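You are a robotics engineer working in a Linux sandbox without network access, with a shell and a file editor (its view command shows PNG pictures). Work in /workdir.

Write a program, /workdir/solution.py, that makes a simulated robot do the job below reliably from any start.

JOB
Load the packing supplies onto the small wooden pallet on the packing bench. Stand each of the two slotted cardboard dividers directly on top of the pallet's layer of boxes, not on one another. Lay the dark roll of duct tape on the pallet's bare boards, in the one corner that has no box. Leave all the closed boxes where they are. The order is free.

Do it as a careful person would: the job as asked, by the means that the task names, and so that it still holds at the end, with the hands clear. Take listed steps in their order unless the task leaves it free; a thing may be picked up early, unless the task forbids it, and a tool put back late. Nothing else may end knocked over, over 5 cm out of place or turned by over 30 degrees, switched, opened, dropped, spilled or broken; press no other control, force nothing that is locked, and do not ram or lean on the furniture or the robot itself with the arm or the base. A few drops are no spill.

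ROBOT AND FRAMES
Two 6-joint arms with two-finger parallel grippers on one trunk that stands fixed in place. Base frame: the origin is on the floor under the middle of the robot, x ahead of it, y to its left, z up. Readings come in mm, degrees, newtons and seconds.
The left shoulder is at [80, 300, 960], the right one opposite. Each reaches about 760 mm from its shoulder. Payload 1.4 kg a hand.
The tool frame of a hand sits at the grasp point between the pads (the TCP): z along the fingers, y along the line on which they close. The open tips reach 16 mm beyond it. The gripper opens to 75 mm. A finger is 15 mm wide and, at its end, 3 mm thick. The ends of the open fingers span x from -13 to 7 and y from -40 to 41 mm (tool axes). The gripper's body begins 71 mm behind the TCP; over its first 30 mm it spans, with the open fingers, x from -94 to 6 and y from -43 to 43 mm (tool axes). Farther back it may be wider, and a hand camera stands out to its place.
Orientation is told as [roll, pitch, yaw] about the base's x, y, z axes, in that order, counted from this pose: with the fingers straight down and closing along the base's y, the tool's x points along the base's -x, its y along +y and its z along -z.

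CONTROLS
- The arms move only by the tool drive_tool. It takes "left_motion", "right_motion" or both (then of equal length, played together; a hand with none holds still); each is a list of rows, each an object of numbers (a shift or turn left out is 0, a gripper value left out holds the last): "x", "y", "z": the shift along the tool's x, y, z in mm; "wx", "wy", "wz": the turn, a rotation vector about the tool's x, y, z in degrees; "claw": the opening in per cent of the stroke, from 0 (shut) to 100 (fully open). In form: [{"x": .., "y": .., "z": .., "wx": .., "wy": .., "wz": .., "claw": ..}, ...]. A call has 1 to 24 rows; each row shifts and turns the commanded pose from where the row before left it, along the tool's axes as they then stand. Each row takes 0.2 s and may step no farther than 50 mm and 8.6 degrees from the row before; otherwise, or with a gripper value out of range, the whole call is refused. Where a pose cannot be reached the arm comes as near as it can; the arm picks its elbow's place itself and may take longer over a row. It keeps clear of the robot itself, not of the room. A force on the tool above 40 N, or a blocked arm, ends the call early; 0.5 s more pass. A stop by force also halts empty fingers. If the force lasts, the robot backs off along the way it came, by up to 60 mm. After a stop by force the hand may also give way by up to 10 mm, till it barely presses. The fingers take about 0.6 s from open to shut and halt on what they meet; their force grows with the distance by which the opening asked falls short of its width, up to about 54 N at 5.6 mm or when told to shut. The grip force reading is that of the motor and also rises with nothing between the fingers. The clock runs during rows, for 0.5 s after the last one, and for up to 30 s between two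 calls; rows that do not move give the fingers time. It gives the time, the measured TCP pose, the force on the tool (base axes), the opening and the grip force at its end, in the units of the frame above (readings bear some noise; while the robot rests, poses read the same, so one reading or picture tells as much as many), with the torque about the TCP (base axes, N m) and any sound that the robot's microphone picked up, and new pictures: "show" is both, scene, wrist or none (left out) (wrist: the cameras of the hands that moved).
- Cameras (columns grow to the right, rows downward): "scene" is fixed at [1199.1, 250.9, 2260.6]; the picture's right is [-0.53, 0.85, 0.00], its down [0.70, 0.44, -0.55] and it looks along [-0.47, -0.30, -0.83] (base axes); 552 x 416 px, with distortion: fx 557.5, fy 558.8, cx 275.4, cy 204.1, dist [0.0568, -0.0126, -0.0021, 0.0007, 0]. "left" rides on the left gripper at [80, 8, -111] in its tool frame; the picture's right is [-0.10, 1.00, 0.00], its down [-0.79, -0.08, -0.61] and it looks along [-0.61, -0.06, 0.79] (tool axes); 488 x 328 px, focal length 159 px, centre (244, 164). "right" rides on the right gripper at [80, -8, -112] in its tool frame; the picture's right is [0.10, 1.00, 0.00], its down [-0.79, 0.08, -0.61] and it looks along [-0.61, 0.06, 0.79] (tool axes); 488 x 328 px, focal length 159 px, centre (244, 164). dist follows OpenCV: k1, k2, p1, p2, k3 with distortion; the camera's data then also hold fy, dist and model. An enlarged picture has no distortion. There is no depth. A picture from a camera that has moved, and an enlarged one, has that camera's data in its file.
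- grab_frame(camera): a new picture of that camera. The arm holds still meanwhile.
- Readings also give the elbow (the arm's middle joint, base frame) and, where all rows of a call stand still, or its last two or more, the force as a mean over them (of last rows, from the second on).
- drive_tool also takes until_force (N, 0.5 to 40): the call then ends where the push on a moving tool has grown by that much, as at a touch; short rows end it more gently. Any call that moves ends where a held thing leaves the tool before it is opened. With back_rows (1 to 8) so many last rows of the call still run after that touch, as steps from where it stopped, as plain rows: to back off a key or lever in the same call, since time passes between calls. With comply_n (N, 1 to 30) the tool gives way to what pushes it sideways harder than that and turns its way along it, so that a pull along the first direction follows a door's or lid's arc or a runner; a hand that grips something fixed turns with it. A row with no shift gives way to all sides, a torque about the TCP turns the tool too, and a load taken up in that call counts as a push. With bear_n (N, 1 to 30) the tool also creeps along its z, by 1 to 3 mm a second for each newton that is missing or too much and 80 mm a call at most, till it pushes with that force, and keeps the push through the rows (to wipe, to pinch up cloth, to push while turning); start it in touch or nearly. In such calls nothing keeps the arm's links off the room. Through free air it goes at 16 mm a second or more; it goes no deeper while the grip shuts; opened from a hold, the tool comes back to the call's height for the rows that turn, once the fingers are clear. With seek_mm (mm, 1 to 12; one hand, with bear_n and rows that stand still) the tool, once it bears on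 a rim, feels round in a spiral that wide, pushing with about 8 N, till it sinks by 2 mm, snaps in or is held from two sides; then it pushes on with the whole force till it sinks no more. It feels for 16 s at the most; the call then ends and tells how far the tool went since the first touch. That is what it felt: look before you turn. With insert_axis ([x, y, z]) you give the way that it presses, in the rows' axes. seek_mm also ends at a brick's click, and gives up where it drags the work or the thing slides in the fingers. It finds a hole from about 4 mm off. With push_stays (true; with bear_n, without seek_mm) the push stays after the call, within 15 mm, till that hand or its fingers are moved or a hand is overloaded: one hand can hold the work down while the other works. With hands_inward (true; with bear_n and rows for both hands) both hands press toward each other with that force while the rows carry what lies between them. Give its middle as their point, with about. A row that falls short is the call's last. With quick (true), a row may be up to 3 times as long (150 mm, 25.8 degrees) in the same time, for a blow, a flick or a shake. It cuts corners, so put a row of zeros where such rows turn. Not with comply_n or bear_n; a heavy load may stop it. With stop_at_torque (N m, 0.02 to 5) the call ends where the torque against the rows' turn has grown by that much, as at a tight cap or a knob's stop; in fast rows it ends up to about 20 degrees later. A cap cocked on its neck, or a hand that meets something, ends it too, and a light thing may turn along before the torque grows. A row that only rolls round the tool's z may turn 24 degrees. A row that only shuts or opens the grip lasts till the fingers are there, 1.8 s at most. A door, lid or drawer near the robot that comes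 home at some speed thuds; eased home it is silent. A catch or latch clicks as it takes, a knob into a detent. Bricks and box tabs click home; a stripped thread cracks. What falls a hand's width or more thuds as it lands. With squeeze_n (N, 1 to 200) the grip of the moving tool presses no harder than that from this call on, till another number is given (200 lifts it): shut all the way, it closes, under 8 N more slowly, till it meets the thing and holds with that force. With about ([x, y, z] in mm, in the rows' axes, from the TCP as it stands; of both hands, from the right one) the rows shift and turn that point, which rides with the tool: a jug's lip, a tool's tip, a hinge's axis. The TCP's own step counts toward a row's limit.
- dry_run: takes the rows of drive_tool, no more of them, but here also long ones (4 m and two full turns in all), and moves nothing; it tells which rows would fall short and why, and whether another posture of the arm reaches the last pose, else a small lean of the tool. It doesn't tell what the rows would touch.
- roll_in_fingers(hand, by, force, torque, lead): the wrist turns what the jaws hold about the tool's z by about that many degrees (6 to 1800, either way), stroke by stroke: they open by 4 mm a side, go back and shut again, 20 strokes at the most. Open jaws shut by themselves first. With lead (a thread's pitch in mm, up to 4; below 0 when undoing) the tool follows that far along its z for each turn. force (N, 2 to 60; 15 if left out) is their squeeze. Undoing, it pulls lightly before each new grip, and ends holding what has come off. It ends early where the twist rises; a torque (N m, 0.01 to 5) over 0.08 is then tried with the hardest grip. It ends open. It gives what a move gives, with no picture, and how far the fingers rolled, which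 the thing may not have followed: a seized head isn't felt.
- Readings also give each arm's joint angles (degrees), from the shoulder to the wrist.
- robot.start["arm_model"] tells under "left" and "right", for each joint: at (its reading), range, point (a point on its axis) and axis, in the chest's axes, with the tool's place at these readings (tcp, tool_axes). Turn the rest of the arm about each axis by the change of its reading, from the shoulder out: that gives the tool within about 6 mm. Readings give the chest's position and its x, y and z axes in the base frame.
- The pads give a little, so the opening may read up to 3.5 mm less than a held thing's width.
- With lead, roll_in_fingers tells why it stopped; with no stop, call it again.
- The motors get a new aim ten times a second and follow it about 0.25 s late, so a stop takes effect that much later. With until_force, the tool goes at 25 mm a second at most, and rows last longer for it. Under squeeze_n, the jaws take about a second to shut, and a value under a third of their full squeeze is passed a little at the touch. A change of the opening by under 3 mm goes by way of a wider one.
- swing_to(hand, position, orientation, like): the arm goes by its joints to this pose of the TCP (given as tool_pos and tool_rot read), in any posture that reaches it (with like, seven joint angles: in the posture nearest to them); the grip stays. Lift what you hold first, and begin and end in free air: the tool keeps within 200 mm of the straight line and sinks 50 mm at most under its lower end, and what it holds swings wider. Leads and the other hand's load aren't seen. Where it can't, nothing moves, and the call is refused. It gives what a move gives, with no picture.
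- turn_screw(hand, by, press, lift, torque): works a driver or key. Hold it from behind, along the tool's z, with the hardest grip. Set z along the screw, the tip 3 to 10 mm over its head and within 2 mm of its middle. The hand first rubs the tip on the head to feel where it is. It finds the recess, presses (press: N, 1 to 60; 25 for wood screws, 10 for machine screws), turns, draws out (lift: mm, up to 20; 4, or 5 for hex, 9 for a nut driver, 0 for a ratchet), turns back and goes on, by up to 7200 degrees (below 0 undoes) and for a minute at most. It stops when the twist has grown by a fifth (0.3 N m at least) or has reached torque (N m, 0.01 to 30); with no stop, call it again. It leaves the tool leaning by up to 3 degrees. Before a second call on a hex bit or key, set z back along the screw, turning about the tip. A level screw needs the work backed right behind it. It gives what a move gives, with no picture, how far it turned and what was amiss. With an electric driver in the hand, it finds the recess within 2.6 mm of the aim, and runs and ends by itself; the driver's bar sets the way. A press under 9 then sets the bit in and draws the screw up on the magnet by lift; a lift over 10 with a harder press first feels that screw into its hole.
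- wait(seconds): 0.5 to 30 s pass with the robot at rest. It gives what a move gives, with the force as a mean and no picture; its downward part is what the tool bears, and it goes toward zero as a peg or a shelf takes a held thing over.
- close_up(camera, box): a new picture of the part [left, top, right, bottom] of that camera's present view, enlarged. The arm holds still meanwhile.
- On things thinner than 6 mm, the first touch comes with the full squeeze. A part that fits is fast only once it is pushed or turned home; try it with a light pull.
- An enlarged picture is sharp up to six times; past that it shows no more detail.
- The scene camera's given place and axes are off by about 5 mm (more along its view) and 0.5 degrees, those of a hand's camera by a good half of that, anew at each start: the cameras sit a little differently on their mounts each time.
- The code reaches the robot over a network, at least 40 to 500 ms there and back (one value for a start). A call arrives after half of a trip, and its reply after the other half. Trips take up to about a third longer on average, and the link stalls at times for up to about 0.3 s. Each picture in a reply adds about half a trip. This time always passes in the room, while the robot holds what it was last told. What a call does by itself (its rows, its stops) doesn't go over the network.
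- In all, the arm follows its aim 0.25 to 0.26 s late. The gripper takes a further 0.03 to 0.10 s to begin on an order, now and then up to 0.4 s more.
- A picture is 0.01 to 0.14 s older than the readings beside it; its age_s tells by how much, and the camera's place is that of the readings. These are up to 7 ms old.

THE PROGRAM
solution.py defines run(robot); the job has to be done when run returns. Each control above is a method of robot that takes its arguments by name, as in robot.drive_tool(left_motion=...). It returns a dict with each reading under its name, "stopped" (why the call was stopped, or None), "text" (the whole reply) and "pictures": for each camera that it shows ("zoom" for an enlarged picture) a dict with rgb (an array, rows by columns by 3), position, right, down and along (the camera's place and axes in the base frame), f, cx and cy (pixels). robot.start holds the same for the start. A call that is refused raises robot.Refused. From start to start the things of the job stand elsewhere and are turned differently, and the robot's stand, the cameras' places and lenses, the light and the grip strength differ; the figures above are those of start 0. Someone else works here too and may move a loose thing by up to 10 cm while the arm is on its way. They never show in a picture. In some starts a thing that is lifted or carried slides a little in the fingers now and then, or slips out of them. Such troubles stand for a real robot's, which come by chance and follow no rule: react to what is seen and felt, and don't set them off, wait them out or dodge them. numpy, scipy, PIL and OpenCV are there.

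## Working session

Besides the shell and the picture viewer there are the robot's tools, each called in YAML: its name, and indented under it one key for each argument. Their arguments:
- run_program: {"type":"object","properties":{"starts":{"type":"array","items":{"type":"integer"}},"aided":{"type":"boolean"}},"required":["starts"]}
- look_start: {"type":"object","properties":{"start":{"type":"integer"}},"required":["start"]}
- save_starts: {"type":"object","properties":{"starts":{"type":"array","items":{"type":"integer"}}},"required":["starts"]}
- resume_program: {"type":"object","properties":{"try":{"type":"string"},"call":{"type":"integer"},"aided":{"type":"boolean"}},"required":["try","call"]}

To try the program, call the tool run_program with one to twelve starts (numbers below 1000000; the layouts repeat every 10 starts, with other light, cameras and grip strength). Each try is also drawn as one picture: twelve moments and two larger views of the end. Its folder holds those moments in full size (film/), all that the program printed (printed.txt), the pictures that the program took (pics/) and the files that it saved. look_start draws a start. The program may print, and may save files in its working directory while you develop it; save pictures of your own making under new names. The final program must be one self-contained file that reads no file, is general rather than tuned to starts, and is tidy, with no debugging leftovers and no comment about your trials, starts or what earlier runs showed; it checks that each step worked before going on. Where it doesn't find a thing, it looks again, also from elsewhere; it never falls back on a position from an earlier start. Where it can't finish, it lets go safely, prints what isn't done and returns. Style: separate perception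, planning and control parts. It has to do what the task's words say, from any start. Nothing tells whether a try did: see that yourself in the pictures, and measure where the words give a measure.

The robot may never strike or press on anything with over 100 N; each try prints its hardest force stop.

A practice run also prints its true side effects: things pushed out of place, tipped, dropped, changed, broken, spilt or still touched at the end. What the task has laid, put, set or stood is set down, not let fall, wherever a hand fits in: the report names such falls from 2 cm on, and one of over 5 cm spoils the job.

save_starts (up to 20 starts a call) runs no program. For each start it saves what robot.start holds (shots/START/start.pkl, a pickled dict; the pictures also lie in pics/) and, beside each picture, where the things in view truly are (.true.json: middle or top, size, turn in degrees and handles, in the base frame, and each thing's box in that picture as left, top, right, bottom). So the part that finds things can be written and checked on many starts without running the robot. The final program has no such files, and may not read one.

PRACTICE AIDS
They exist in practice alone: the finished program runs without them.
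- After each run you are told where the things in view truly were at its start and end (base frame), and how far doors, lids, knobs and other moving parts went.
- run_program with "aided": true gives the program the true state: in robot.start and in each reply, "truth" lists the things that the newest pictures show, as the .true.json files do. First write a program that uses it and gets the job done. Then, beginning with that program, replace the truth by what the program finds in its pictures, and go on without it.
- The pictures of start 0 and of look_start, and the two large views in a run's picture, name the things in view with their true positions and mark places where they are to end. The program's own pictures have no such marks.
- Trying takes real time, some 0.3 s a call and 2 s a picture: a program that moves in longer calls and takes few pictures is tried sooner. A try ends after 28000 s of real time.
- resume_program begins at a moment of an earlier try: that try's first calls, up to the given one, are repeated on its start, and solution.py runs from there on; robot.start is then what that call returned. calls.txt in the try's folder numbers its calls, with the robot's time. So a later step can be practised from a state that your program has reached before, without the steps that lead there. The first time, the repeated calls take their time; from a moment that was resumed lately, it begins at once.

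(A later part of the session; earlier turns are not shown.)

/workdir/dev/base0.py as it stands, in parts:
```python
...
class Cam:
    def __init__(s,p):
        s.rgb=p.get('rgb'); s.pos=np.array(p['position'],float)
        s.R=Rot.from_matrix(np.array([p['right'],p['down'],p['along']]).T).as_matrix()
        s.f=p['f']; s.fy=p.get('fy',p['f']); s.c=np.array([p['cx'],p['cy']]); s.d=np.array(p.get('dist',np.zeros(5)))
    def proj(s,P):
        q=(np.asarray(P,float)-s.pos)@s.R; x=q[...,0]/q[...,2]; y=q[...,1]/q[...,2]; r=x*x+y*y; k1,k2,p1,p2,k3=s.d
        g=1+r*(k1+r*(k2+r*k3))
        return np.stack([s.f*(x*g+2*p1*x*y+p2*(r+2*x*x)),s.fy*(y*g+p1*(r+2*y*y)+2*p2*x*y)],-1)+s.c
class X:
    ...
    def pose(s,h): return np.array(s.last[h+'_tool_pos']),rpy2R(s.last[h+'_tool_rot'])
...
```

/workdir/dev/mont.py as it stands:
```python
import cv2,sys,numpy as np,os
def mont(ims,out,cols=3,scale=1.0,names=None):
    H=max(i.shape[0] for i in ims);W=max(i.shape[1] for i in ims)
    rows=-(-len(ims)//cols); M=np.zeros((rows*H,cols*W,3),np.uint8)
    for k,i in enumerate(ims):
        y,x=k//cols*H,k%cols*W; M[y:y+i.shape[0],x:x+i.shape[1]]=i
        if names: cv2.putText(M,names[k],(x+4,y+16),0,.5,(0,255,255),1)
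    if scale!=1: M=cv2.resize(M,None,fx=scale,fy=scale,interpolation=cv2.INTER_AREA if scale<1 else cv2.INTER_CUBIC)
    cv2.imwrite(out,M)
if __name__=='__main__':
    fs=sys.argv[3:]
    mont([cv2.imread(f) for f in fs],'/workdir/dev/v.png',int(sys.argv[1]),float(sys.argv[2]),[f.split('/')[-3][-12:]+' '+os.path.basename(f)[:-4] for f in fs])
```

View /workdir/dev/v.png

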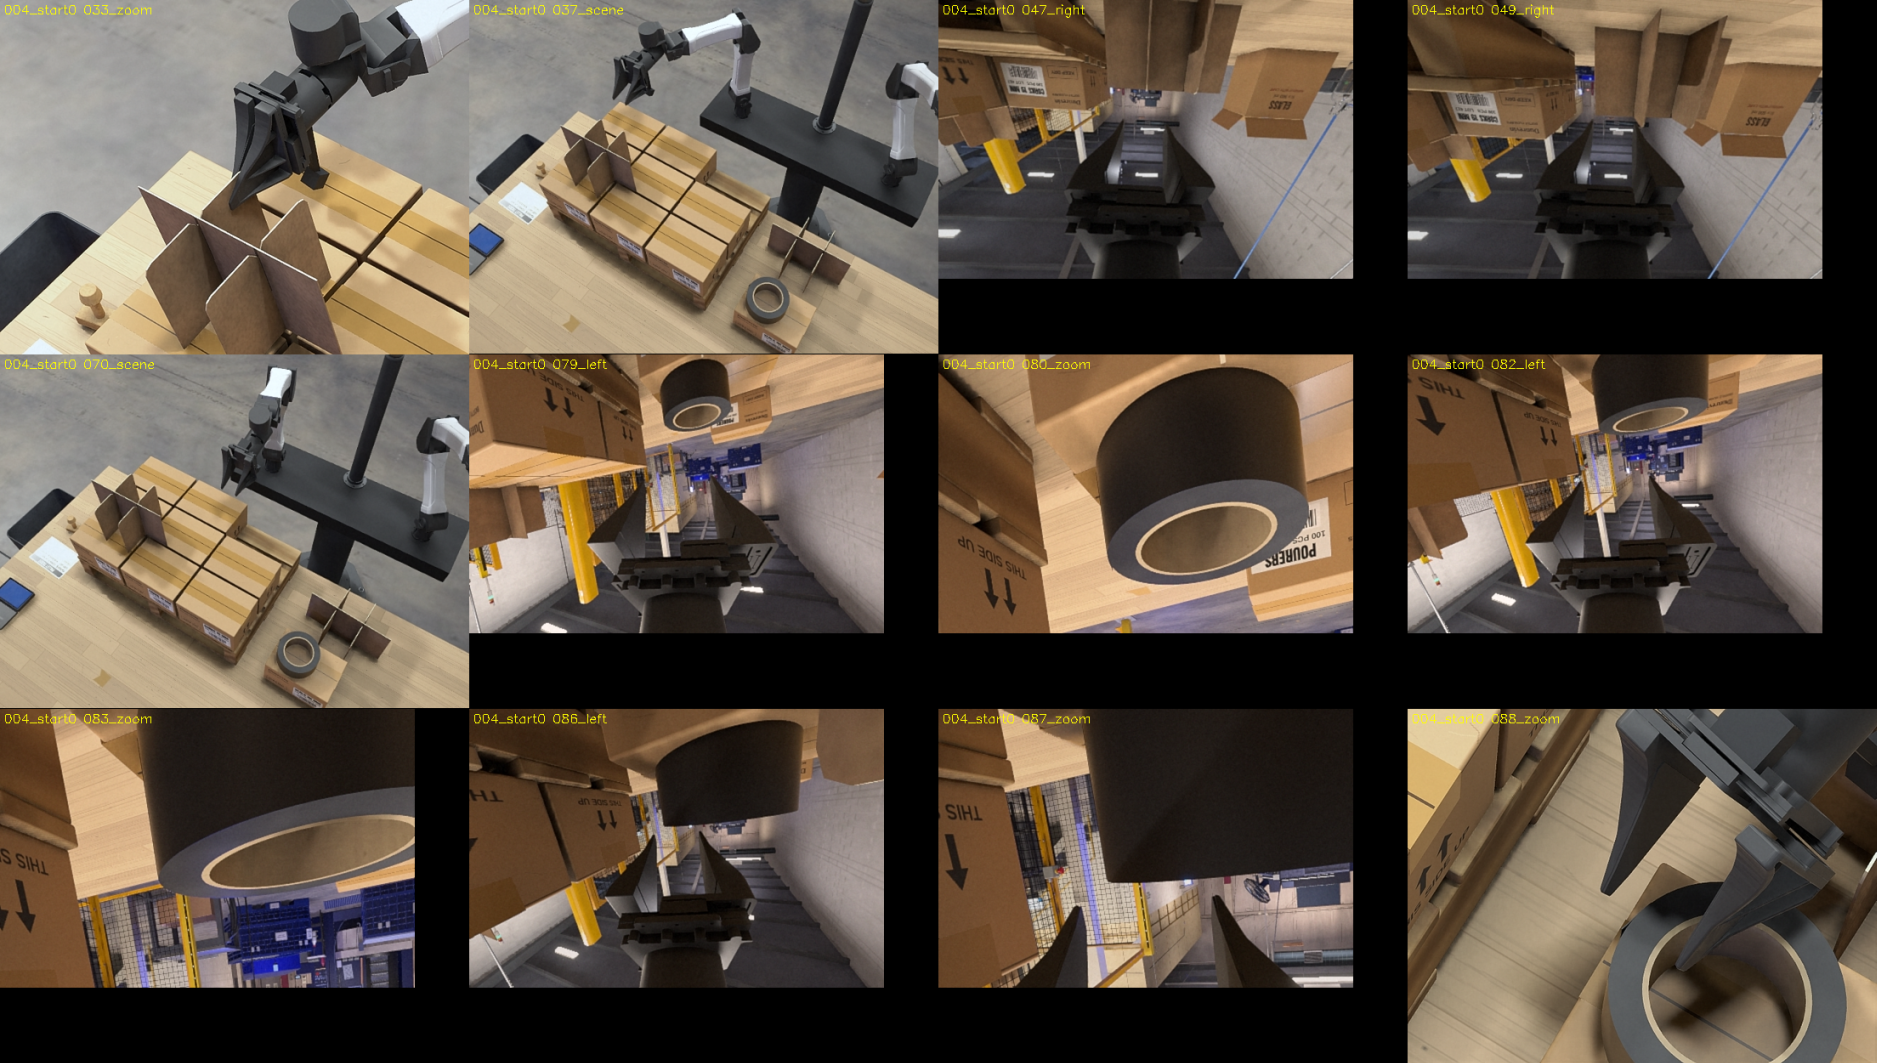

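```bash
cd /workdir; mkdir -p src; cat > src/10_geometry.py <<'EOF'
"""Load a small pallet: two dividers onto its layer of boxes, a roll of tape into its free corner.

The file has four parts: perception (where things and hands are), planning (grips, places and
paths), control (moving one hand) and the job itself. Lengths are in mm, angles in degrees.
"""
from dataclasses import dataclass

import cv2
import numpy as np
from scipy.spatial.transform import Rotation

# Sizes of the things
BOX = np.array([128.0, 190.0, 110.0])
BOX_PITCH = np.array([134.0, 198.0])
PALLET = np.array([400.0, 600.0, 100.0])
DIVIDER = np.array([164.0, 246.0, 150.0])
CROSS_PANEL_Y = 41.0
TAPE_RADIUS, CORE_RADIUS, HOLE_RADIUS, TAPE_HEIGHT = 57.5, 41.0, 38.0, 48.0

X, Y, Z = np.eye(3)
FINGERS_DOWN = np.diag([-1.0, 1.0, -1.0])


# ======================================================================================
# Geometry
# ======================================================================================

def unit(v):
    return v / np.maximum(np.linalg.norm(v, axis=-1, keepdims=True), 1e-9)


def turn(vector):
    """Matrix of a rotation vector, or of each of many."""
    return Rotation.from_rotvec(vector, degrees=True).as_matrix()


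def turn_vector(matrix):
    return Rotation.from_matrix(matrix).as_rotvec(degrees=True)


def wrap(angle, period=360.0):
    return (angle + period / 2) % period - period / 2


def bearing(v):
    return np.degrees(np.arctan2(v[..., 1], v[..., 0]))


@dataclass
class Pose:
    """A frame: its origin p and its axes as the columns of R."""
    p: np.ndarray
    R: np.ndarray

    @staticmethod
    def upright(p, yaw=0.0):
        return Pose(np.array(p, float), turn(yaw * Z))

    def __call__(self, points):
        return np.asarray(points, float) @ self.R.T + self.p

    def __matmul__(self, other):
        return Pose(self(other.p), self.R @ other.R)

    def local(self, points):
        return (np.asarray(points, float) - self.p) @ self.R

    def inverse(self):
        return Pose(-self.p @ self.R, self.R.T)

    def shifted(self, shift):
        return Pose(self.p + shift, self.R)

    def turned(self, vector, about):
        spin = turn(vector)
        return Pose(about + spin @ (self.p - about), spin @ self.R)

    def angle_to(self, other):
        return np.linalg.norm(turn_vector(self.R.T @ other.R))

    @property
    def yaw(self):
        return bearing(self.R[:, 0])

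    @property
    def tilt(self):
        return np.degrees(np.arccos(np.clip(self.R[2, 2], -1, 1)))


@dataclass
class Block:
    """A cuboid about the origin of its pose."""
    pose: Pose
    half: np.ndarray

    def distance(self, points):
        beyond = np.abs(self.pose.local(points)) - self.half
        return np.linalg.norm(np.maximum(beyond, 0), axis=-1) + np.minimum(beyond.max(-1), 0)

    def hides(self, points, eye, skip=3.0):
        """Which points it hides from the eye; the first `skip` mm from a point don't count."""
        start = self.pose.local(points)
        way = self.pose.local(eye) - start
        length = np.linalg.norm(way, axis=-1)
        way = np.where(np.abs(way) < 1e-6, 1e-6, way) / length[:, None]
        a, b = (-self.half - start) / way, (self.half - start) / way
        enter, leave = np.minimum(a, b).max(-1), np.maximum(a, b).min(-1)
        return np.maximum(enter, skip) < np.minimum(leave, length)


def block(frame, low, high):
    """The cuboid between two corners that are given in a frame."""
    low, high = np.array(low, float), np.array(high, float)
    return Block(Pose(frame((low + high) / 2), frame.R), np.abs(high - low) / 2)


EOF
cat > dev/t2.py <<'EOF'
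import sys,pickle,json; sys.path.insert(0,'/workdir/dev')
from kin import *; from mont import mont
import cv2
exec(open('/workdir/dev/base0.py').read())
ims=[]
for i in (5,13,14,16,18,11):
    s=pickle.load(open(f'/workdir/shots/{i}/start.pkl','rb')); c=Cam(s['pictures']['scene'])
    xs,ys=np.meshgrid(np.arange(950,300,-2.),np.arange(450,-650,-2.),indexing='ij')
    uv=c.proj(np.stack([xs,ys,np.full_like(xs,1070)],-1)).astype(np.float32)
    ims.append(c.rgb[:,:,::-1])
mont(ims,'/workdir/dev/v.png',3,1.0)
EOF
python3 dev/t2.py
```

```text
(no output)
```

View /workdir/dev/v.png

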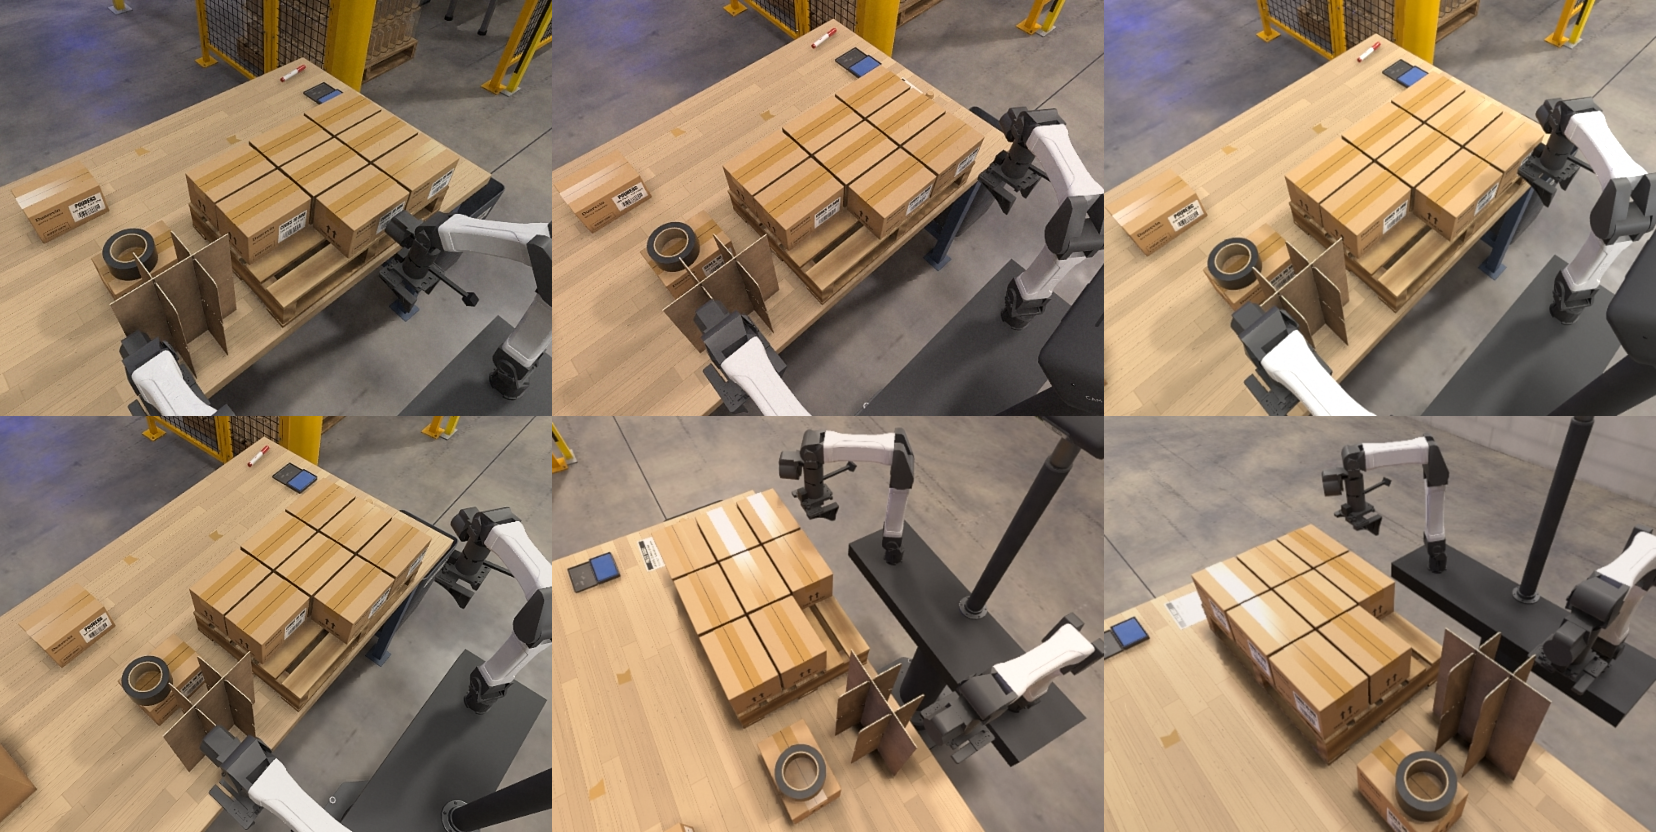

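```bash
cd /workdir; cat >> src/10_geometry.py <<'EOF'
@dataclass
class Balls:
    """A body made of spheres."""
    centres: np.ndarray
    radii: np.ndarray

    def distance(self, points):
        return (np.linalg.norm(points[..., None, :] - self.centres, axis=-1) - self.radii).min(-1)

    def hides(self, points, eye):
        way = unit(eye - points)
        offset = self.centres - points[:, None]
        along = np.clip(np.einsum("pbk,pk->pb", offset, way), 0, np.linalg.norm(eye - points, axis=1)[:, None])
        return (np.linalg.norm(offset - along[..., None] * way[:, None], axis=-1) < self.radii).any(1)


EOF
cat > src/20_vision.py <<'EOF'
# ======================================================================================
# Perception: fitting outlines to pictures
# ======================================================================================

STEP, LIGHT, DARK, RIM = range(4)  # an edge shows as a step, a light line, a dark line, or a step or light line


class View:
    """A picture and the camera that took it."""

    def __init__(self, picture, correction=None):
        axes = np.column_stack([picture["right"], picture["down"], picture["along"]])
        self.pose = Pose(np.array(picture["position"], float), Rotation.from_matrix(axes).as_matrix())
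        if correction is not None:
            self.pose = correction @ self.pose
        self.focal = np.array([picture["f"], picture.get("fy", picture["f"])], float)
        self.centre = np.array([picture["cx"], picture["cy"]], float)
        self.dist = np.array(picture.get("dist", np.zeros(5)), float)
        self.size = np.array(picture["rgb"].shape[1::-1])
        self.rgb = picture["rgb"]
        logs = np.log(cv2.GaussianBlur(self.rgb.astype(np.float32), (0, 0), 0.6) + 15)
        red, green, blue = logs.transpose(2, 0, 1)
        self.image = np.dstack([(red + green + blue) / 3, 1.2 * (red - green), 0.9 * (green - blue)])

    def depth(self, points):
        return self.pose.local(points)[..., 2]

    def project(self, points):
        local = self.pose.local(points)
        x, y = np.moveaxis(local[..., :2] / np.maximum(local[..., 2:], 1.0), -1, 0)
        k1, k2, p1, p2, k3 = self.dist
        r = np.minimum(x * x + y * y, 1.0)
        gain = 1 + r * (k1 + r * (k2 + r * k3))
        bent = [x * gain + 2 * p1 * x * y + p2 * (r + 2 * x * x), y * gain + p1 * (r + 2 * y * y) + 2 * p2 * x * y]
        return np.stack(bent, -1) * self.focal + self.centre - 0.5

    def shows(self, points, border=2):
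        pixels = self.project(points)
        return (self.depth(points) > 15) & ((pixels > border) & (pixels < self.size - 1 - border)).all(-1)

    def sample(self, pixels):
        """The picture's brightness and two colour values at these pixels."""
        flat = pixels.reshape(pixels.shape[0], -1, 2).astype(np.float32)
        values = cv2.remap(self.image, flat, None, cv2.INTER_LINEAR, borderMode=cv2.BORDER_REPLICATE)
        return values.reshape(*pixels.shape[:-1], 3)

    def window(self, points, margin):
        """The box [left, top, right, bottom] round these points, for a close-up."""
        pixels = self.project(points)
        low, high = np.clip(pixels.min(0) - margin, 0, self.size), np.clip(pixels.max(0) + margin, 0, self.size)
        span = self.size * np.clip(((high - low) / self.size).max(), 1 / 5.5, 1.0)
        corner = np.clip((low + high - span) / 2, 0, self.size - span)
        return [int(v) for v in (*corner, *(corner + span))]


def pieces(start, end, kind, length=20.0):
    """An edge cut into short pieces: rows of start, end and kind."""
    start, end = np.array(start, float), np.array(end, float)
    stops = np.linspace(start, end, max(1, round(np.linalg.norm(end - start) / length)) + 1)
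    return np.column_stack([stops[:-1], stops[1:], np.full(len(stops) - 1, kind)])


def circle(radius, height, kind, count=28):
    angles = np.linspace(0, 2 * np.pi, count + 1)
    radius *= 1 + (np.pi / count) ** 2 / 3
    stops = np.column_stack([radius * np.cos(angles), radius * np.sin(angles), np.full(count + 1, height)])
    return np.column_stack([stops[:-1], stops[1:], np.full(count, kind)])


def middles(edges):
    return (edges[:, :3] + edges[:, 3:6]) / 2


def unhidden(edges, solids, eye, frame=None):
    points = middles(edges) if frame is None else frame(middles(edges))
    hidden = np.zeros(len(edges), bool)
    for solid in solids:
        hidden |= solid.hides(points, eye)
    return edges[~hidden]


ORIGIN = Pose.upright([0, 0, 0])


class DividerShape:
    """A long panel along y through two cross panels; the origin is in the middle of its foot."""
    line_width = 3.0
    height = DIVIDER[2]
    symmetry = 180

    def __init__(self):
        x, y, z = DIVIDER / [2, 2, 1]
        rounded = 16.0
        top = [pieces([0, -y, z], [0, y, z], RIM)]
        rest = [pieces([0, -y, 0], [0, y, 0], STEP)]
        for side in (-1, 1):
            rest.append(pieces([0, side * y, 0], [0, side * y, z], RIM))
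            for cross in (-CROSS_PANEL_Y, CROSS_PANEL_Y):
                inner, outer = [side * 8, cross], [side * (x - rounded / 2), cross]
                top.append(pieces([*inner, z], [*outer, z], RIM))
                rest.append(pieces([*inner, 0], [*outer, 0], STEP))
                rest.append(pieces([side * x, cross, rounded], [side * x, cross, z - rounded], RIM))
        self.edges = np.vstack(top + rest)
        self.top = np.vstack(top)
        self.top[:, 6] = LIGHT

    @staticmethod
    def solids(pose):
        x, y, z = DIVIDER / [2, 2, 1]
        return [block(pose, [-1, -y, 0], [1, y, z])] + [
            block(pose, [-x, cross - 1, 0], [x, cross + 1, z]) for cross in (-CROSS_PANEL_Y, CROSS_PANEL_Y)]

    def seen_from(self, eye):
        panels = [Block(panel.pose, panel.half - 0.9) for panel in self.solids(ORIGIN)]
        return unhidden(self.edges, panels, eye)


class TapeShape:
    """A dark ring with a light core; the origin is in the middle of its lower face."""
    line_width = CORE_RADIUS - HOLE_RADIUS
    height = TAPE_HEIGHT
    symmetry = 0

    def __init__(self):
        core = (CORE_RADIUS + HOLE_RADIUS) / 2
        self.top = np.vstack([circle(TAPE_RADIUS, TAPE_HEIGHT, STEP), circle(core, TAPE_HEIGHT, LIGHT)])
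        self.bottom = np.vstack([circle(TAPE_RADIUS, 0, STEP), circle(core, 0, LIGHT)])
        self.edges = np.vstack([self.top, self.bottom])

    @staticmethod
    def solids(pose):
        return [block(pose @ Pose.upright([0, 0, 0], yaw), [-TAPE_RADIUS, -24, 0], [TAPE_RADIUS, 24, TAPE_HEIGHT])
                for yaw in (0, 45, 90, 135)]

    def seen_from(self, eye):
        seen = []
        for face, lead in ((self.top, eye[2] - TAPE_HEIGHT), (self.bottom, -eye[2])):
            facing = (face[:, 6] == STEP) & (unit(middles(face)[:, :2]) @ eye[:2] > TAPE_RADIUS)
            seen.append(face if lead > 0.12 * np.linalg.norm(eye) else face[facing])
        reach = np.linalg.norm(eye[:2])
        if reach > 1.5 * TAPE_RADIUS:
            for side in (-1, 1):
                foot = turn((bearing(eye) + side * np.degrees(np.arccos(TAPE_RADIUS / reach))) * Z) @ X * TAPE_RADIUS
                seen.append(pieces(foot + 2 * Z, foot + (TAPE_HEIGHT - 2) * Z, STEP, 9.0))
        return np.vstack(seen)


class LayerShape:
    """Three by three boxes, less one corner; the origin is in the middle of their top."""
    line_width = 6.0
    height = 0.0
    symmetry = 180

    def __init__(self, free=None):
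        self.free = free
        self.cells = [(i, j) for i in (-1, 0, 1) for j in (-1, 0, 1) if (i, j) != free]
        edges = []
        for cell in self.cells:
            for axis, side in ((0, -1), (0, 1), (1, -1), (1, 1)):
                out, along = np.eye(3)[axis] * side, np.eye(3)[1 - axis] * (BOX[1 - axis] / 2 - 4)
                middle = np.array([*(cell * BOX_PITCH), 0])
                if tuple(cell + out[:2]) not in self.cells:
                    middle += out * BOX[axis] / 2
                    edges.append(pieces(middle - along, middle + along, STEP, 30.0))
                elif side > 0:
                    middle += out * BOX_PITCH[axis] / 2
                    edges.append(pieces(middle - along, middle + along, DARK, 30.0))
        self.edges = self.top = np.vstack(edges)

    def seen_from(self, eye):
        return self.edges


class Evidence:
    """The edges that pictures show across a shape's outline, within `reach` pixels of it."""

    def __init__(self, shape, pose, views, solids, twists, pivot, reach):
        self.offsets = np.arange(-reach, reach + 1)
        found = [self._read(shape, pose, view, solids, twists, pivot) for view in views]
        self.strength, self.place, self.slope = (np.concatenate(part) for part in zip(*found))

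    def _read(self, shape, pose, view, solids, twists, pivot):
        edges = unhidden(shape.seen_from(pose.local(view.pose.p)), solids, view.pose.p, pose)
        start, end = view.project(pose(edges[:, :3])), view.project(pose(edges[:, 3:6]))
        keep = view.shows(pose(middles(edges))) & (np.linalg.norm(end - start, axis=1) > 1.5)
        edges, start, end = edges[keep], start[keep], end[keep]
        if not len(edges):
            return np.zeros((0, len(self.offsets))), np.zeros((0, len(self.offsets))), np.zeros((0, len(twists)))
        points = pose(middles(edges))
        normal = unit(end - start) @ [[0, 1], [-1, 0]]
        line = start[:, None] + np.linspace(0.05, 0.95, 7)[:, None] * (end - start)[:, None]
        offsets = np.arange(self.offsets[0] - 1, self.offsets[-1] + 2)

        def profile(shift):
            across = (offsets + np.reshape(shift, (-1, 1)))[..., None] * normal[:, None]
            return view.sample(line[:, None] + across[:, :, None]).mean(2)

        flank = 1.3 + 0.6 * shape.line_width * view.focal[0] / view.depth(points)
        middle, before, after = profile(0)[..., 0], profile(-flank)[..., 0], profile(flank)[..., 0]
        step = np.linalg.norm(profile(1.0) - profile(-1.0), axis=-1)
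        light = 1.5 * (middle - np.maximum(before, after))
        dark = 1.5 * (np.minimum(before, after) - middle)
        rim = np.maximum(light, step - 2 * cv2.dilate(np.maximum(light, 0), np.ones((1, 5))))
        response = np.maximum(np.choose(edges[:, 6].astype(int)[:, None], [step, light, dark, rim]), 0)
        left, here, right = response[:, :-2], response[:, 1:-1], response[:, 2:]
        strength = np.where((here >= left) & (here > right), here ** 2 / (here ** 2 + 0.07 ** 2), 0)
        place = self.offsets + np.clip(0.5 * (right - left) / np.maximum(2 * here - left - right, 1e-6), -0.5, 0.5)
        nudged = points + 0.01 * (twists[:, None, 3:] + np.cross(np.radians(twists[:, None, :3]), points - pivot))
        slope = 100 * np.einsum("tpk,pk->pt", view.project(nudged) - view.project(points), normal)
        return strength, place, slope

    def table(self, blur):
        """For each piece and offset, how near a strong edge is."""
        table = np.zeros_like(self.strength)
        span = int(3 * blur)
        strength, place = (np.pad(a, ((0, 0), (span, span))) for a in (self.strength, self.place))
        for k in range(2 * span + 1):
            part = slice(k, k + len(self.offsets))
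            table = np.maximum(table, strength[:, part] * np.exp(-0.5 * ((place[:, part] - self.offsets) / blur) ** 2))
        return table

    def search(self, start, rng):
        """The move along the twists that lays the outline on most edges, by a narrowing random search."""
        rows, reach = np.arange(len(self.slope)), self.offsets[-1]
        shrink = np.linalg.cholesky(np.linalg.inv(self.slope.T @ self.slope / len(rows) / reach ** 2 * 4
                                                  + np.eye(len(start))))
        moves = rng.standard_normal((4000, len(start))) @ shrink.T
        for blur in np.geomspace(max(reach / 8, 1.5), 1.2, 5):
            table = self.table(blur)
            table -= table.mean(1, keepdims=True)
            index = np.clip(np.rint(moves @ self.slope.T).astype(int) + reach, 0, 2 * reach)
            score = table[rows, index].sum(1) - 0.3 * ((start + moves) ** 2).sum(1)
            best = moves[np.argsort(-score)[:60]]
            spread = np.linalg.cholesky(np.linalg.inv(self.slope.T @ self.slope / len(rows) / blur ** 2 * len(start)
                                                      + 8 * np.eye(len(start))))
            moves = np.vstack([best, np.repeat(best, 30, 0) + rng.standard_normal((1800, len(start))) @ spread.T])
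        return best[0]

    def polish(self, start):
        """The least-squares move onto the nearest edges, and the share of the outline that they bear out."""
        rows, move = np.arange(len(self.slope)), np.zeros(len(start))
        for blur in (2.0, 1.5, 1.2, 1.0, 1.0):
            miss = self.place - (self.slope @ move)[:, None]
            weights = self.strength * np.exp(-0.5 * (miss / blur) ** 2)
            nearest = weights.argmax(1)
            weight, target = weights[rows, nearest], self.place[rows, nearest]
            normal = self.slope.T * weight
            move = np.linalg.solve(normal @ self.slope + 0.5 * np.eye(len(start)), normal @ target - 0.5 * start)
        miss = self.place - (self.slope @ move)[:, None]
        borne = (self.strength * np.exp(-0.5 * (miss / 1.3) ** 2)).max(1).mean()
        chance = self.table(1.3).mean()
        return move, (borne - chance) / (1 - chance)


@dataclass
class Fit:
    pose: Pose
    support: float  # share of the visible outline that the pictures bear out, beyond chance
    count: int      # pieces of the outline in view


def freedom(shift, lift, yaw, tilt):
    """Twists (turn, shift) whose sizes say how far a guess may be off in each way."""
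    sizes = np.array([tilt, tilt, yaw, shift, shift, lift], float)
    return np.diag(sizes)[sizes > 0]


def fit_shape(shape, guess, views, twists, solids=(), pivot=None, reaches=(12, 6)):
    """The pose near a guess at which a shape's outline lies on the pictures' edges."""
    rng = np.random.default_rng(0)
    pivot = guess(shape.height * Z) if pivot is None else pivot
    total, pose, support = np.zeros(len(twists)), guess, 0.0
    for stage, reach in enumerate((*reaches, 12, 12)):
        evidence = Evidence(shape, pose, views, solids, twists, pivot + total @ twists[:, 3:], reach)
        if len(evidence.slope) < 8:
            return Fit(guess, 0.0, len(evidence.slope))
        if stage < len(reaches):
            move = evidence.search(total, rng)
        else:
            move, support = evidence.polish(total)
        twist = move @ twists
        pose = pose.turned(twist[:3], pivot + total @ twists[:, 3:]).shifted(twist[3:])
        total = total + move
    return Fit(pose, support, len(evidence.slope))


def candidates(shape, view, foot, area, count, cell=4.0, yaw_step=4.0):
    """Likely upright poses of a shape with its origin at height `foot`, found by the edges of its top.

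    Gives pairs of score and pose. `area` is [[x, y], [x, y]], two corners of where its middle may be.
    """
    pad = int(np.linalg.norm(middles(shape.top)[:, :2], axis=1).max() / cell) + 2
    xs, ys = (np.arange(low - pad * cell, high + pad * cell, cell / 2) for low, high in zip(*area))
    grid = np.stack([*np.meshgrid(xs, ys, indexing="ij"), np.full((len(xs), len(ys)), foot + shape.height)], -1)
    plan, inside = view.sample(view.project(grid)), view.shows(grid)
    flank = 1.5 + shape.line_width / cell

    def slid(image, way):
        return cv2.warpAffine(image, np.array([[1, 0, way[1]], [0, 1, way[0]]]), image.shape[1::-1],
                              borderMode=cv2.BORDER_REPLICATE)

    maps = {}
    for k in range(12):
        along = np.array([np.cos(k * np.pi / 12), np.sin(k * np.pi / 12)])
        across = along[::-1] * [-1, 1]
        smooth = (slid(plan, -2.5 * along) + plan + slid(plan, 2.5 * along)) / 3
        before, after = slid(smooth, -flank * across), slid(smooth, flank * across)
        responses = {STEP: 0.4 * np.linalg.norm(after - before, axis=-1),
                     LIGHT: smooth[..., 0] - np.maximum(before, after)[..., 0],
                     DARK: np.minimum(before, after)[..., 0] - smooth[..., 0]}
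        for kind in set(shape.top[:, 6].astype(int)):
            response = np.maximum(responses[kind], 0) * inside
            response = cv2.dilate((response / (response + 0.1)).astype(np.float32), np.ones((3, 3)))
            maps[kind, k] = np.ascontiguousarray((response - 0.5 * cv2.blur(response, (21, 21)))[::2, ::2])
    rows, columns = (np.array(next(iter(maps.values())).shape) - 2 * pad)
    best, best_yaw = np.full((rows, columns), -1.0), np.zeros((rows, columns))
    for yaw in np.arange(-shape.symmetry / 2, shape.symmetry / 2, yaw_step) if shape.symmetry else [0.0]:
        spots = np.rint(Pose.upright([0, 0, 0], yaw)(middles(shape.top))[:, :2] / cell).astype(int) + pad
        ways = np.rint((bearing(shape.top[:, 3:6] - shape.top[:, :3]) + yaw) / 15).astype(int) % 12
        score = np.zeros((rows, columns), np.float32)
        for (i, j), kind, k in zip(spots, shape.top[:, 6].astype(int), ways):
            score += maps[kind, k][i:i + rows, j:j + columns]
        score /= len(spots)
        best_yaw[score > best] = yaw
        best = np.maximum(best, score)
    found = []
    for _ in range(count):
        i, j = np.unravel_index(best.argmax(), best.shape)
        found.append((best[i, j], Pose.upright([xs[2 * (i + pad)], ys[2 * (j + pad)], foot], best_yaw[i, j])))
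        best[max(i - 6, 0):i + 7, max(j - 6, 0):j + 7] = -1
    return found


EOF
cat > dev/devlib.py <<'EOF'
import sys,pickle,json,time,glob,os; sys.path.insert(0,'/workdir/dev')
from mont import mont
for f in sorted(glob.glob('/workdir/src/[0-8]*.py')): exec(compile(open(f).read(),f,'exec'))
np.set_printoptions(precision=1,suppress=True)
def start(i): return pickle.load(open(f'/workdir/shots/{i}/start.pkl','rb'))
def truth(i): return json.load(open(f'/workdir/shots/{i}/pics/000_scene.true.json'))['things']
def loadpic(f):
    p=json.load(open(f[:-4]+'.json')); p['rgb']=cv2.imread(f)[:,:,::-1].copy(); return p
def draw(view,items,k=1):
    im=cv2.resize(view.rgb[:,:,::-1],None,fx=k,fy=k,interpolation=cv2.INTER_CUBIC).copy()
    for shape,pose,col in items:
        e=shape.seen_from(pose.local(view.pose.p))
        e=e[view.depth(pose(middles(e)))>15]
        a=(view.project(pose(e[:,:3]))+.5)*k-.5; b=(view.project(pose(e[:,3:6]))+.5)*k-.5
        for p,q in zip(a,b):
            p,q=p+(q-p)*.25,p+(q-p)*.75
            if np.abs([p,q]).max()<5000: cv2.line(im,tuple((p*16).astype(int)),tuple((q*16).astype(int)),col,1,cv2.LINE_AA,4)
    return im
EOF
cat > dev/t3.py <<'EOF'
from devlib import *
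DS,TS=DividerShape(),TapeShape()
for i in map(int,sys.argv[1:]):
    s=start(i); T=truth(i); v=View(s['pictures']['scene']); t0=time.time()
    pal=np.array([o for o in T if o['name']=='pallet stack'][0]['top'])
    c=[]
    for z in range(950,1200,40): c+=candidates(LayerShape(),v,z,[[350,-600],[900,600]],1,cell=6,yaw_step=3)
    c.sort(key=lambda a:-a[0]); t1=time.time()
    fits=[(fit_shape(LayerShape(fr),c[0][1],[v],freedom(15,25,2,0),reaches=(8,4)),fr) for fr in [(-1,-1),(-1,1),(1,-1),(1,1)]]
    fits.sort(key=lambda a:-a[0].support); L=fits[0][0].pose
    print(i,'layer',round(t1-t0,1),[round(a[0],2) for a in c[:2]],L.p-pal,round(L.yaw,1),fits[0][1],[round(f[0].support,2) for f in fits[:2]],end=' ')
    bench=L.p[2]-210
    d=np.array([o for o in T if 'divider' in o['name']][0]['centre'])-[0,0,75]
    c=candidates(DS,v,bench+150,[[300,-600],[900,600]],3)
    fs=[fit_shape(DS,p,[v],freedom(6,4,3,0),reaches=(5,)) for _,p in c]
    print('| div',[round(float(a[0]),2) for a in c],[round(float(f.support),2) for f in fs],fs[0].pose.p-d,round(fs[0].pose.yaw,1),end=' ')
    d=np.array([o for o in T if 'tape' in o['name']][0]['centre'])-[0,0,24]
    c=candidates(TS,v,bench+110,[[300,-600],[950,600]],3)
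    fs=[fit_shape(TS,p,[v],freedom(6,4,0,0),reaches=(5,)) for _,p in c]
    print('| tape',[round(float(a[0]),2) for a in c],[round(float(f.support),2) for f in fs],fs[0].pose.p-d,round(time.time()-t0,1))
EOF
cd dev; python3 t3.py $(seq 0 19) | sed 's/np.float64//g'
```

```text
0 layer 1.6 [(0.56), (0.49)] [  4.6  11.8 -22. ] 0.1 (-1, 1) [(0.9), (0.78)] | div [0.67, 0.49, 0.44] [0.65, 0.4, 0.43] [  4.5  14.4 -15.6] 0.5 | tape [0.52, 0.23, 0.22] [0.93, 0.16, 0.27] [  5.3  14.5 -18. ] 2.3
1 layer 1.5 [(0.51), (0.4)] [ -0.3  -4.4 -13.8] 0.0 (-1, 1) [(0.95), (0.76)] | div [0.63, 0.47, 0.46] [0.67, 0.48, 0.37] [  0.4  -3.1 -10.8] -0.0 | tape [0.56, 0.23, 0.22] [0.91, 0.2, 0.17] [ -0.7  -4.  -13.2] 2.2
2 layer 1.3 [(0.53), (0.51)] [-2.7 10.5 -2.3] -0.0 (-1, 1) [(0.91), (0.76)] | div [0.62, 0.43, 0.43] [0.61, 0.53, 0.38] [-2.6 10.9  0.5] -0.4 | tape [0.52, 0.26, 0.23] [0.91, 0.22, 0.24] [-2.2 10.5 -2.2] 2.0
3 layer 1.5 [(0.55), (0.51)] [-1.   2.8 -9. ] 0.1 (-1, 1) [(0.93), (0.79)] | div [0.61, 0.44, 0.43] [0.69, 0.54, 0.36] [-0.5  3.2 -8.2] -0.3 | tape [0.52, 0.25, 0.24] [0.92, 0.18, 0.26] [-1.7  2.9 -9.1] 2.2
4 layer 1.7 [(0.55), (0.41)] [ 0.7  2.1 -1. ] -0.7 (-1, 1) [(0.94), (0.79)] | div [0.68, 0.46, 0.45] [0.68, 0.41, 0.46] [ 6.6  3.5 -2.2] -0.7 | tape [0.55, 0.25, 0.24] [0.91, 0.17, 0.18] [ 5.6  0.2 -3.3] 2.4
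5 layer 1.7 [(0.49), (0.47)] [ 3.2 12.   6. ] -0.2 (-1, 1) [(0.84), (0.72)] | div [0.57, 0.45, 0.45] [0.66, 0.4, 0.45] [ 3.6 11.4  8.5] 0.0 | tape [0.57, 0.25, 0.25] [0.93, 0.14, 0.15] [ 9.8 11.4  2.6] 2.4
6 layer 1.7 [(0.54), (0.47)] [-1.  -3.3 -4.7] -0.0 (-1, 1) [(0.94), (0.77)] | div [0.68, 0.49, 0.47] [0.69, 0.57, 0.47] [-0.8 -3.4 -4.9] 0.8 | tape [0.55, 0.24, 0.24] [0.93, 0.14, 0.12] [-3.  -3.8 -7.5] 2.4
7 layer 1.5 [(0.52), (0.46)] [ 3.  -8.7 12.8] -0.1 (-1, 1) [(0.9), (0.77)] | div [0.58, 0.44, 0.42] [0.68, 0.43, 0.37] [ 1.9 -9.6  7.4] 0.5 | tape [0.52, 0.23, 0.22] [0.89, 0.2, 0.13] [  1.9 -10.7   8.5] 2.1
8 layer 1.5 [(0.54), (0.45)] [-6.2  9.9  3.2] -0.0 (-1, 1) [(0.96), (0.78)] | div [0.65, 0.51, 0.49] [0.72, 0.34, 0.48] [-4.6  9.6  5.1] -0.0 | tape [0.56, 0.22, 0.22] [0.93, 0.14, 0.18] [-7.5  8.6  1.5] 2.2
9 layer 1.4 [(0.5), (0.48)] [ 4.1 -5.3 10.1] 0.2 (-1, 1) [(0.88), (0.75)] | div [0.67, 0.49, 0.46] [0.64, 0.34, 0.32] [ 4.1 -5.7 10.9] -0.1 | tape [0.47, 0.24, 0.23] [0.79, 0.13, 0.21] [ 2.4 -5.8  8.2] 2.0
10 layer 1.3 [(0.54), (0.54)] [-7.5 -4.9 12.1] -0.4 (-1, 1) [(0.93), (0.8)] | div [0.54, 0.44, 0.41] [0.69, 0.5, 0.37] [-5.4 -6.6  6.8] -0.0 | tape [0.55, 0.25, 0.23] [0.92, 0.19, 0.11] [-8.7 -8.3  6.3] 1.8
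11 layer 1.3 [(0.48), (0.45)] [-5.4  6.  10.4] -0.6 (-1, 1) [(0.93), (0.78)] | div [0.68, 0.44, 0.42] [0.69, 0.44, 0.42] [-2.8  3.5  3.8] -0.5 | tape [0.54, 0.26, 0.24] [0.9, 0.21, 0.19] [-3.4  0.6  3.4] 1.8
12 layer 1.1 [(0.55), (0.54)] [ 3.8  7.9 12.6] 0.1 (-1, 1) [(0.95), (0.81)] | div [0.63, 0.54, 0.45] [0.71, 0.45, 0.57] [ 3.8  6.2 11.9] 0.4 | tape [0.56, 0.26, 0.25] [0.92, 0.24, 0.13] [0.  5.9 8.3] 1.6
13 layer 1.1 [(0.48), (0.43)] [ 6.8 -5.4 -6.5] -0.2 (-1, 1) [(0.82), (0.69)] | div [0.62, 0.45, 0.41] [0.55, 0.34, 0.36] [ 9.6 -5.2 -7.7] -0.4 | tape [0.56, 0.25, 0.23] [0.94, 0.26, 0.07] [ 12.   -6.9 -10. ] 1.6
14 layer 1.1 [(0.47), (0.43)] [ 3.2 -2.7  8.3] 0.0 (-1, 1) [(0.78), (0.65)] | div [0.56, 0.4, 0.38] [0.6, 0.34, 0.41] [ 1.4 -2.4  9.7] -0.1 | tape [0.56, 0.23, 0.23] [0.88, 0.19, 0.2] [ 8.2 -5.3  1.2] 1.6
15 layer 1.1 [(0.51), (0.51)] [-1.5 -4.4  7.6] -0.0 (-1, 1) [(0.92), (0.77)] | div [0.63, 0.43, 0.43] [0.68, 0.45, 0.4] [ 1.  -4.3  8.9] 0.1 | tape [0.54, 0.24, 0.24] [0.93, 0.21, 0.22] [-3.  -5.6  5.4] 1.6
16 layer 1.5 [(0.47), (0.46)] [2.  1.7 1.8] -0.1 (-1, 1) [(0.79), (0.68)] | div [0.6, 0.4, 0.39] [0.52, 0.34, 0.2] [3.2 1.6 0.5] -0.2 | tape [0.57, 0.24, 0.23] [0.91, 0.16, 0.17] [ 6.7  0.3 -2.8] 2.1
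17 layer 1.5 [(0.53), (0.46)] [ 0.2  1.2 -3. ] 0.7 (-1, 1) [(0.92), (0.8)] | div [0.65, 0.44, 0.42] [0.65, 0.44, 0.43] [-6.3  0.9 -1.2] 0.9 | tape [0.55, 0.23, 0.22] [0.93, 0.18, 0.25] [-4.8  2.9 -1.6] 2.2
18 layer 1.6 [(0.49), (0.48)] [ 9.6 -5.1  7.4] 0.3 (-1, 1) [(0.86), (0.72)] | div [0.59, 0.42, 0.42] [0.64, 0.31, 0.38] [ 8.5 -5.7  4.8] 0.2 | tape [0.51, 0.24, 0.22] [0.85, 0.17, 0.16] [ 6.7 -7.   2.2] 2.2
19 layer 1.5 [(0.52), (0.43)] [10.4  2.3  4.8] 0.3 (-1, 1) [(0.94), (0.76)] | div [0.64, 0.48, 0.45] [0.68, 0.37, 0.38] [7.2 0.7 2.7] 0.3 | tape [0.55, 0.23, 0.22] [0.91, 0.22, 0.13] [5.2 0.6 0.6] 2.1
```

```bash
cd /workdir; cat > src/40_arm.py <<'EOF'
# ======================================================================================
# Planning: the arm and its paths
# ======================================================================================

def six(joints):
    """The six joints that an arm has, of the seven that readings list."""
    return np.delete(np.array(joints, float), 2, axis=0)


def tool_axes(heading, pitch):
    """Tool axes with the fingers swung `pitch` up from straight down toward `heading`, closing level."""
    return turn(heading * Z) @ turn(-pitch * Y) @ FINGERS_DOWN


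class Arm:
    """Closed-form kinematics: a yaw joint, three pitch joints, a sideways joint and a roll joint."""

    def __init__(self, start, side):
        model = start["arm_model"][side]
        points, axes = six(model["point"]) + start["chest position"], six(model["axis"])
        tcp = np.array(model["tcp"]) + start["chest position"]
        tool = Rotation.from_matrix(np.array(model["tool_axes"]).T).as_matrix()
        wrist = points[4] + axes[4] * ((points[5] - points[4]) @ axes[4])
        self.base = np.array([*points[0, :2], points[1, 2]])
        self.lengths = np.linalg.norm(np.diff([self.base, *points[1:4], wrist], axis=0), axis=1)
        self.offset = (tcp - wrist) @ tool
        self.low, self.high = six(model["range"]).T
        angles = self._angles(tcp, tool)[0]
        left = turn(angles[0] * Z) @ Y
        sideways = np.cross(wrist - points[3], left)
        self.sign = np.sign(np.einsum("jk,jk->j", axes, [Z, left, left, left, sideways, tool[:, 2]]))
        self.zero = six(model["at"]) - self.sign * angles
        self.camera = Pose(tcp, tool).local(start["pictures"][side]["position"])

    def _angles(self, p, R):
        lead, upper, fore, link = self.lengths
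        wrist = p - R @ self.offset - self.base
        heading = np.arctan2(wrist[..., 1], wrist[..., 0])
        ahead = np.stack([np.cos(heading), np.sin(heading), 0 * heading], -1)
        z = R[..., 2]
        pitch = np.arctan2((z * ahead).sum(-1), z[..., 2])
        pitch = np.where(pitch < -np.pi / 2, pitch + 2 * np.pi, pitch)
        sideways = np.arcsin(np.clip((z * np.cross(Z, ahead)).sum(-1), -1, 1))
        x = np.cos(pitch)[..., None] * ahead - np.sin(pitch)[..., None] * Z
        roll = np.arctan2((R[..., 0] * np.cross(z, x)).sum(-1), (R[..., 0] * x).sum(-1))
        out = np.linalg.norm(wrist[..., :2], axis=-1) - lead - link * np.sin(pitch)
        up = wrist[..., 2] - link * np.cos(pitch)
        span = np.hypot(out, up)
        bend = np.arccos(np.clip((span ** 2 - upper ** 2 - fore ** 2) / (2 * upper * fore), -1, 1))
        shoulder = np.arctan2(out, up) - np.arctan2(fore * np.sin(bend), upper + fore * np.cos(bend))
        angles = np.stack([heading, shoulder, bend, pitch - shoulder - bend, sideways, roll], -1)
        return np.degrees(angles), upper + fore - span

    def solve(self, p, R):
        """Joint angles for poses, and the slack that is left of reach (mm) and of joint range (degrees)."""
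        angles, spare = self._angles(p, R)
        joints = self.zero + self.sign * angles
        return joints, np.minimum(spare, np.minimum(joints - self.low, self.high - joints).min(-1))

    def slack(self, pose):
        return float(self.solve(pose.p, pose.R)[1])

    def chain(self, joints):
        """Shoulder, elbow, wrist pitch joint and wrist, the tool's place and its axes."""
        angles = np.radians((joints - self.zero) * self.sign)[..., None]
        heading, sideways, roll = angles[..., 0, :], angles[..., 4, :], angles[..., 5, :]
        ahead = np.cos(heading) * X + np.sin(heading) * Y
        pitches = np.cumsum(angles[..., 1:4, :], axis=-2)
        ways = np.sin(pitches) * ahead[..., None, :] + np.cos(pitches) * Z
        links = np.concatenate([ahead[..., None, :], ways], -2) * self.lengths[:, None]
        points = self.base + np.cumsum(links, axis=-2)
        z = np.cos(sideways) * ways[..., 2, :] + np.sin(sideways) * np.cross(Z, ahead)
        x = np.cos(pitches[..., 2, :]) * ahead - np.sin(pitches[..., 2, :]) * Z
        x = np.cos(roll) * x + np.sin(roll) * np.cross(z, x)
        R = np.stack([x, np.cross(z, x), z], -1)
        return points, points[..., 3, :] + R @ self.offset, R

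    def pose(self, joints):
        return Pose(*self.chain(joints)[1:])

    def hand_balls(self, opening):
        """Fingers, gripper body, wrist and camera as rows of place in the tool frame and radius."""
        finger = [[-3, 2, 10, 6], [-4, 4, -4, 9], [-8, 6, -20, 12], [-13, 8, -38, 16], [-18, 10, -58, 20]]
        balls = [[x, side * (opening / 2 + y), z, r] for x, y, z, r in finger for side in (-1, 1)]
        balls += [[x, y, -84, 20] for x in (-12, -45, -78) for y in (-32, 0, 32)]
        balls += [[-44, 0, -125, 34], [-44, 0, -166, 38], [-100, 0, -166, 38], [*self.camera, 16], [40, 0, -125, 12]]
        return np.array(balls, float)

    def body(self, joints, opening):
        """The arm with its hand as spheres, for one posture or for each of many."""
        points, p, R = self.chain(joints)
        shares = np.linspace(0, 1, 6)[1:, None]
        links = [points[..., k:k + 1, :] * (1 - shares) + points[..., k + 1:k + 2, :] * shares for k in (0, 1)]
        hand = self.hand_balls(opening)
        centres = np.concatenate([*links, p[..., None, :] + hand[:, :3] @ np.swapaxes(R, -1, -2)], -2)
        return Balls(centres, np.concatenate([np.full(10, 42.0), hand[:, 3]]))


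EOF
cat > dev/t4.py <<'EOF'
from devlib import *
DS,TS=DividerShape(),TapeShape()
s=start(0); A={h:Arm(s,h) for h in('left','right')}
print(A['left'].lengths,A['left'].offset,A['left'].zero,A['right'].zero,A['right'].sign,A['left'].camera)
log=pickle.load(open('/workdir/runs/004_start0/log.pkl','rb'))
def rd(l,h): return Pose(np.array(l[h+'_tool_pos']),Rotation.from_euler('xyz',l[h+'_tool_rot'],degrees=True).as_matrix()@FINGERS_DOWN)
ims=[]
for k,e in enumerate(log):
    h=e['hand']; v=View(e['pic']); T=e['truth']
    if h=='scene':
        if k not in(3,10): continue
    else:
        P=rd(e['last'],h); q=six(e['last'][h+'_joint angles']); F=A[h].pose(q)
        if k in(0,9,13): print('fk',F.p-P.p,round(F.angle_to(P),2),A[h].solve(P.p,P.R)[0]-q)
    if e['tag'].startswith('tape'): sh=TS; g=Pose.upright([730,151,970])
    elif e['tag'] in('pre','pre2','at'): sh=DS; g=Pose.upright([520,180,1010]) if k<10 else Pose.upright([520,180,860]) if e['tag']=='pre' else Pose.upright([557,224,860],-3)
    elif h=='scene': sh=DS; g=Pose.upright([520,182,1010]) if k==3 else Pose.upright([675,-452,1075])
    else: continue
    t0=time.time()
    if h=='scene':
        f=fit_shape(sh,g,[v],freedom(10,10,3,3),reaches=(30,10),solids=[A['right'].body(six(e['last']['right_joint angles']),0)])
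        print(k,'scene',f.pose.p,round(f.pose.tilt,1),round(f.support,2),f.count)
    else:
        r=int(v.focal[0]*.18)
        f=fit_shape(sh,g,[v],freedom(5,5,4,4),pivot=P.p,reaches=(r,r//3),solids=[Balls(P(A[h].hand_balls(e['last'][h+'_opening'])[:19,:3]),A[h].hand_balls(0)[:19,3])])
        tr=g@f.pose.inverse()@P
        print(k,e['tag'],'dp',tr.p-P.p,'dR',turn_vector(tr.R@P.R.T),round(f.support,2),f.count,round(time.time()-t0,2))
    ims.append(draw(v,[(sh,f.pose,(0,255,0))]))
mont(ims[:12],'/workdir/dev/v.png',4,0.9)
EOF
cd dev; python3 t4.py
```

```text
[ 20.  264.  252.2  74. ] [ 43.9  -0.1 166.3] [  0.   -0.   13.8 -13.7  90.    0. ] [  0.    0.   13.7 -13.8  90.    0. ] [ 1.  1.  1.  1. -1.  1.] [  80.3    7.5 -110.8]
fk [0.1 0.1 0.3] 0.04 [ 0.  -0.1  0.2 -0.2  0.  -0.1]
0 pre dp [-3.  -0.7 -6.5] dR [ 3.1 -0.8  0.1] 0.66 31 0.02
1 pre2 dp [-2.5  1.9 -3. ] dR [ 2.5 -0.   0.1] 0.74 38 0.02
2 at dp [-5.8  2.5 -5.5] dR [ 2.7 -0.  -0.6] 0.69 37 0.02
3 scene [ 535.8  197.8 1009.1] 2.5 0.82 56
10 scene [ 681.9 -432.2 1062.4] 3.5 0.81 65
12 pre dp [1.4 0.2 1.5] dR [ 2.3  0.3 -0.8] 0.78 43 0.02
fk [-0.3  0.2 -0.2] 0.06 [-0.1 -0.  -0.   0.  -0.1  0. ]
13 pre2 dp [-2.5 -1.1 -3. ] dR [ 2.4 -0.6 -0.2] 0.67 56 0.03
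14 at dp [-2.5  0.6 -2.3] dR [ 2.3  0.2 -0.5] 0.71 39 0.02
24 tape0 dp [-6.3 -0.3  0.7] dR [ 2.7 -0.5  0.4] 0.96 78 0.03
25 tape0 dp [-5.  -0.2 -0.7] dR [ 2.6 -0.7  0.3] 0.93 78 0.06
26 tape1 dp [-4.5  0.1 -2.1] dR [ 2.7 -0.5  1.8] 0.9 67 0.03
27 tape1 dp [-3.5  0.3 -2.7] dR [ 2.7 -0.6  1.5] 0.89 51 0.04
28 tape2 dp [-3.9  1.  -2.8] dR [ 2.6 -0.9  2.1] 0.96 30 0.02
29 tape2 dp [-0.1 -0.5 -2.7] dR [ 2.7 -0.8 -0. ] 0.97 11 0.02
```

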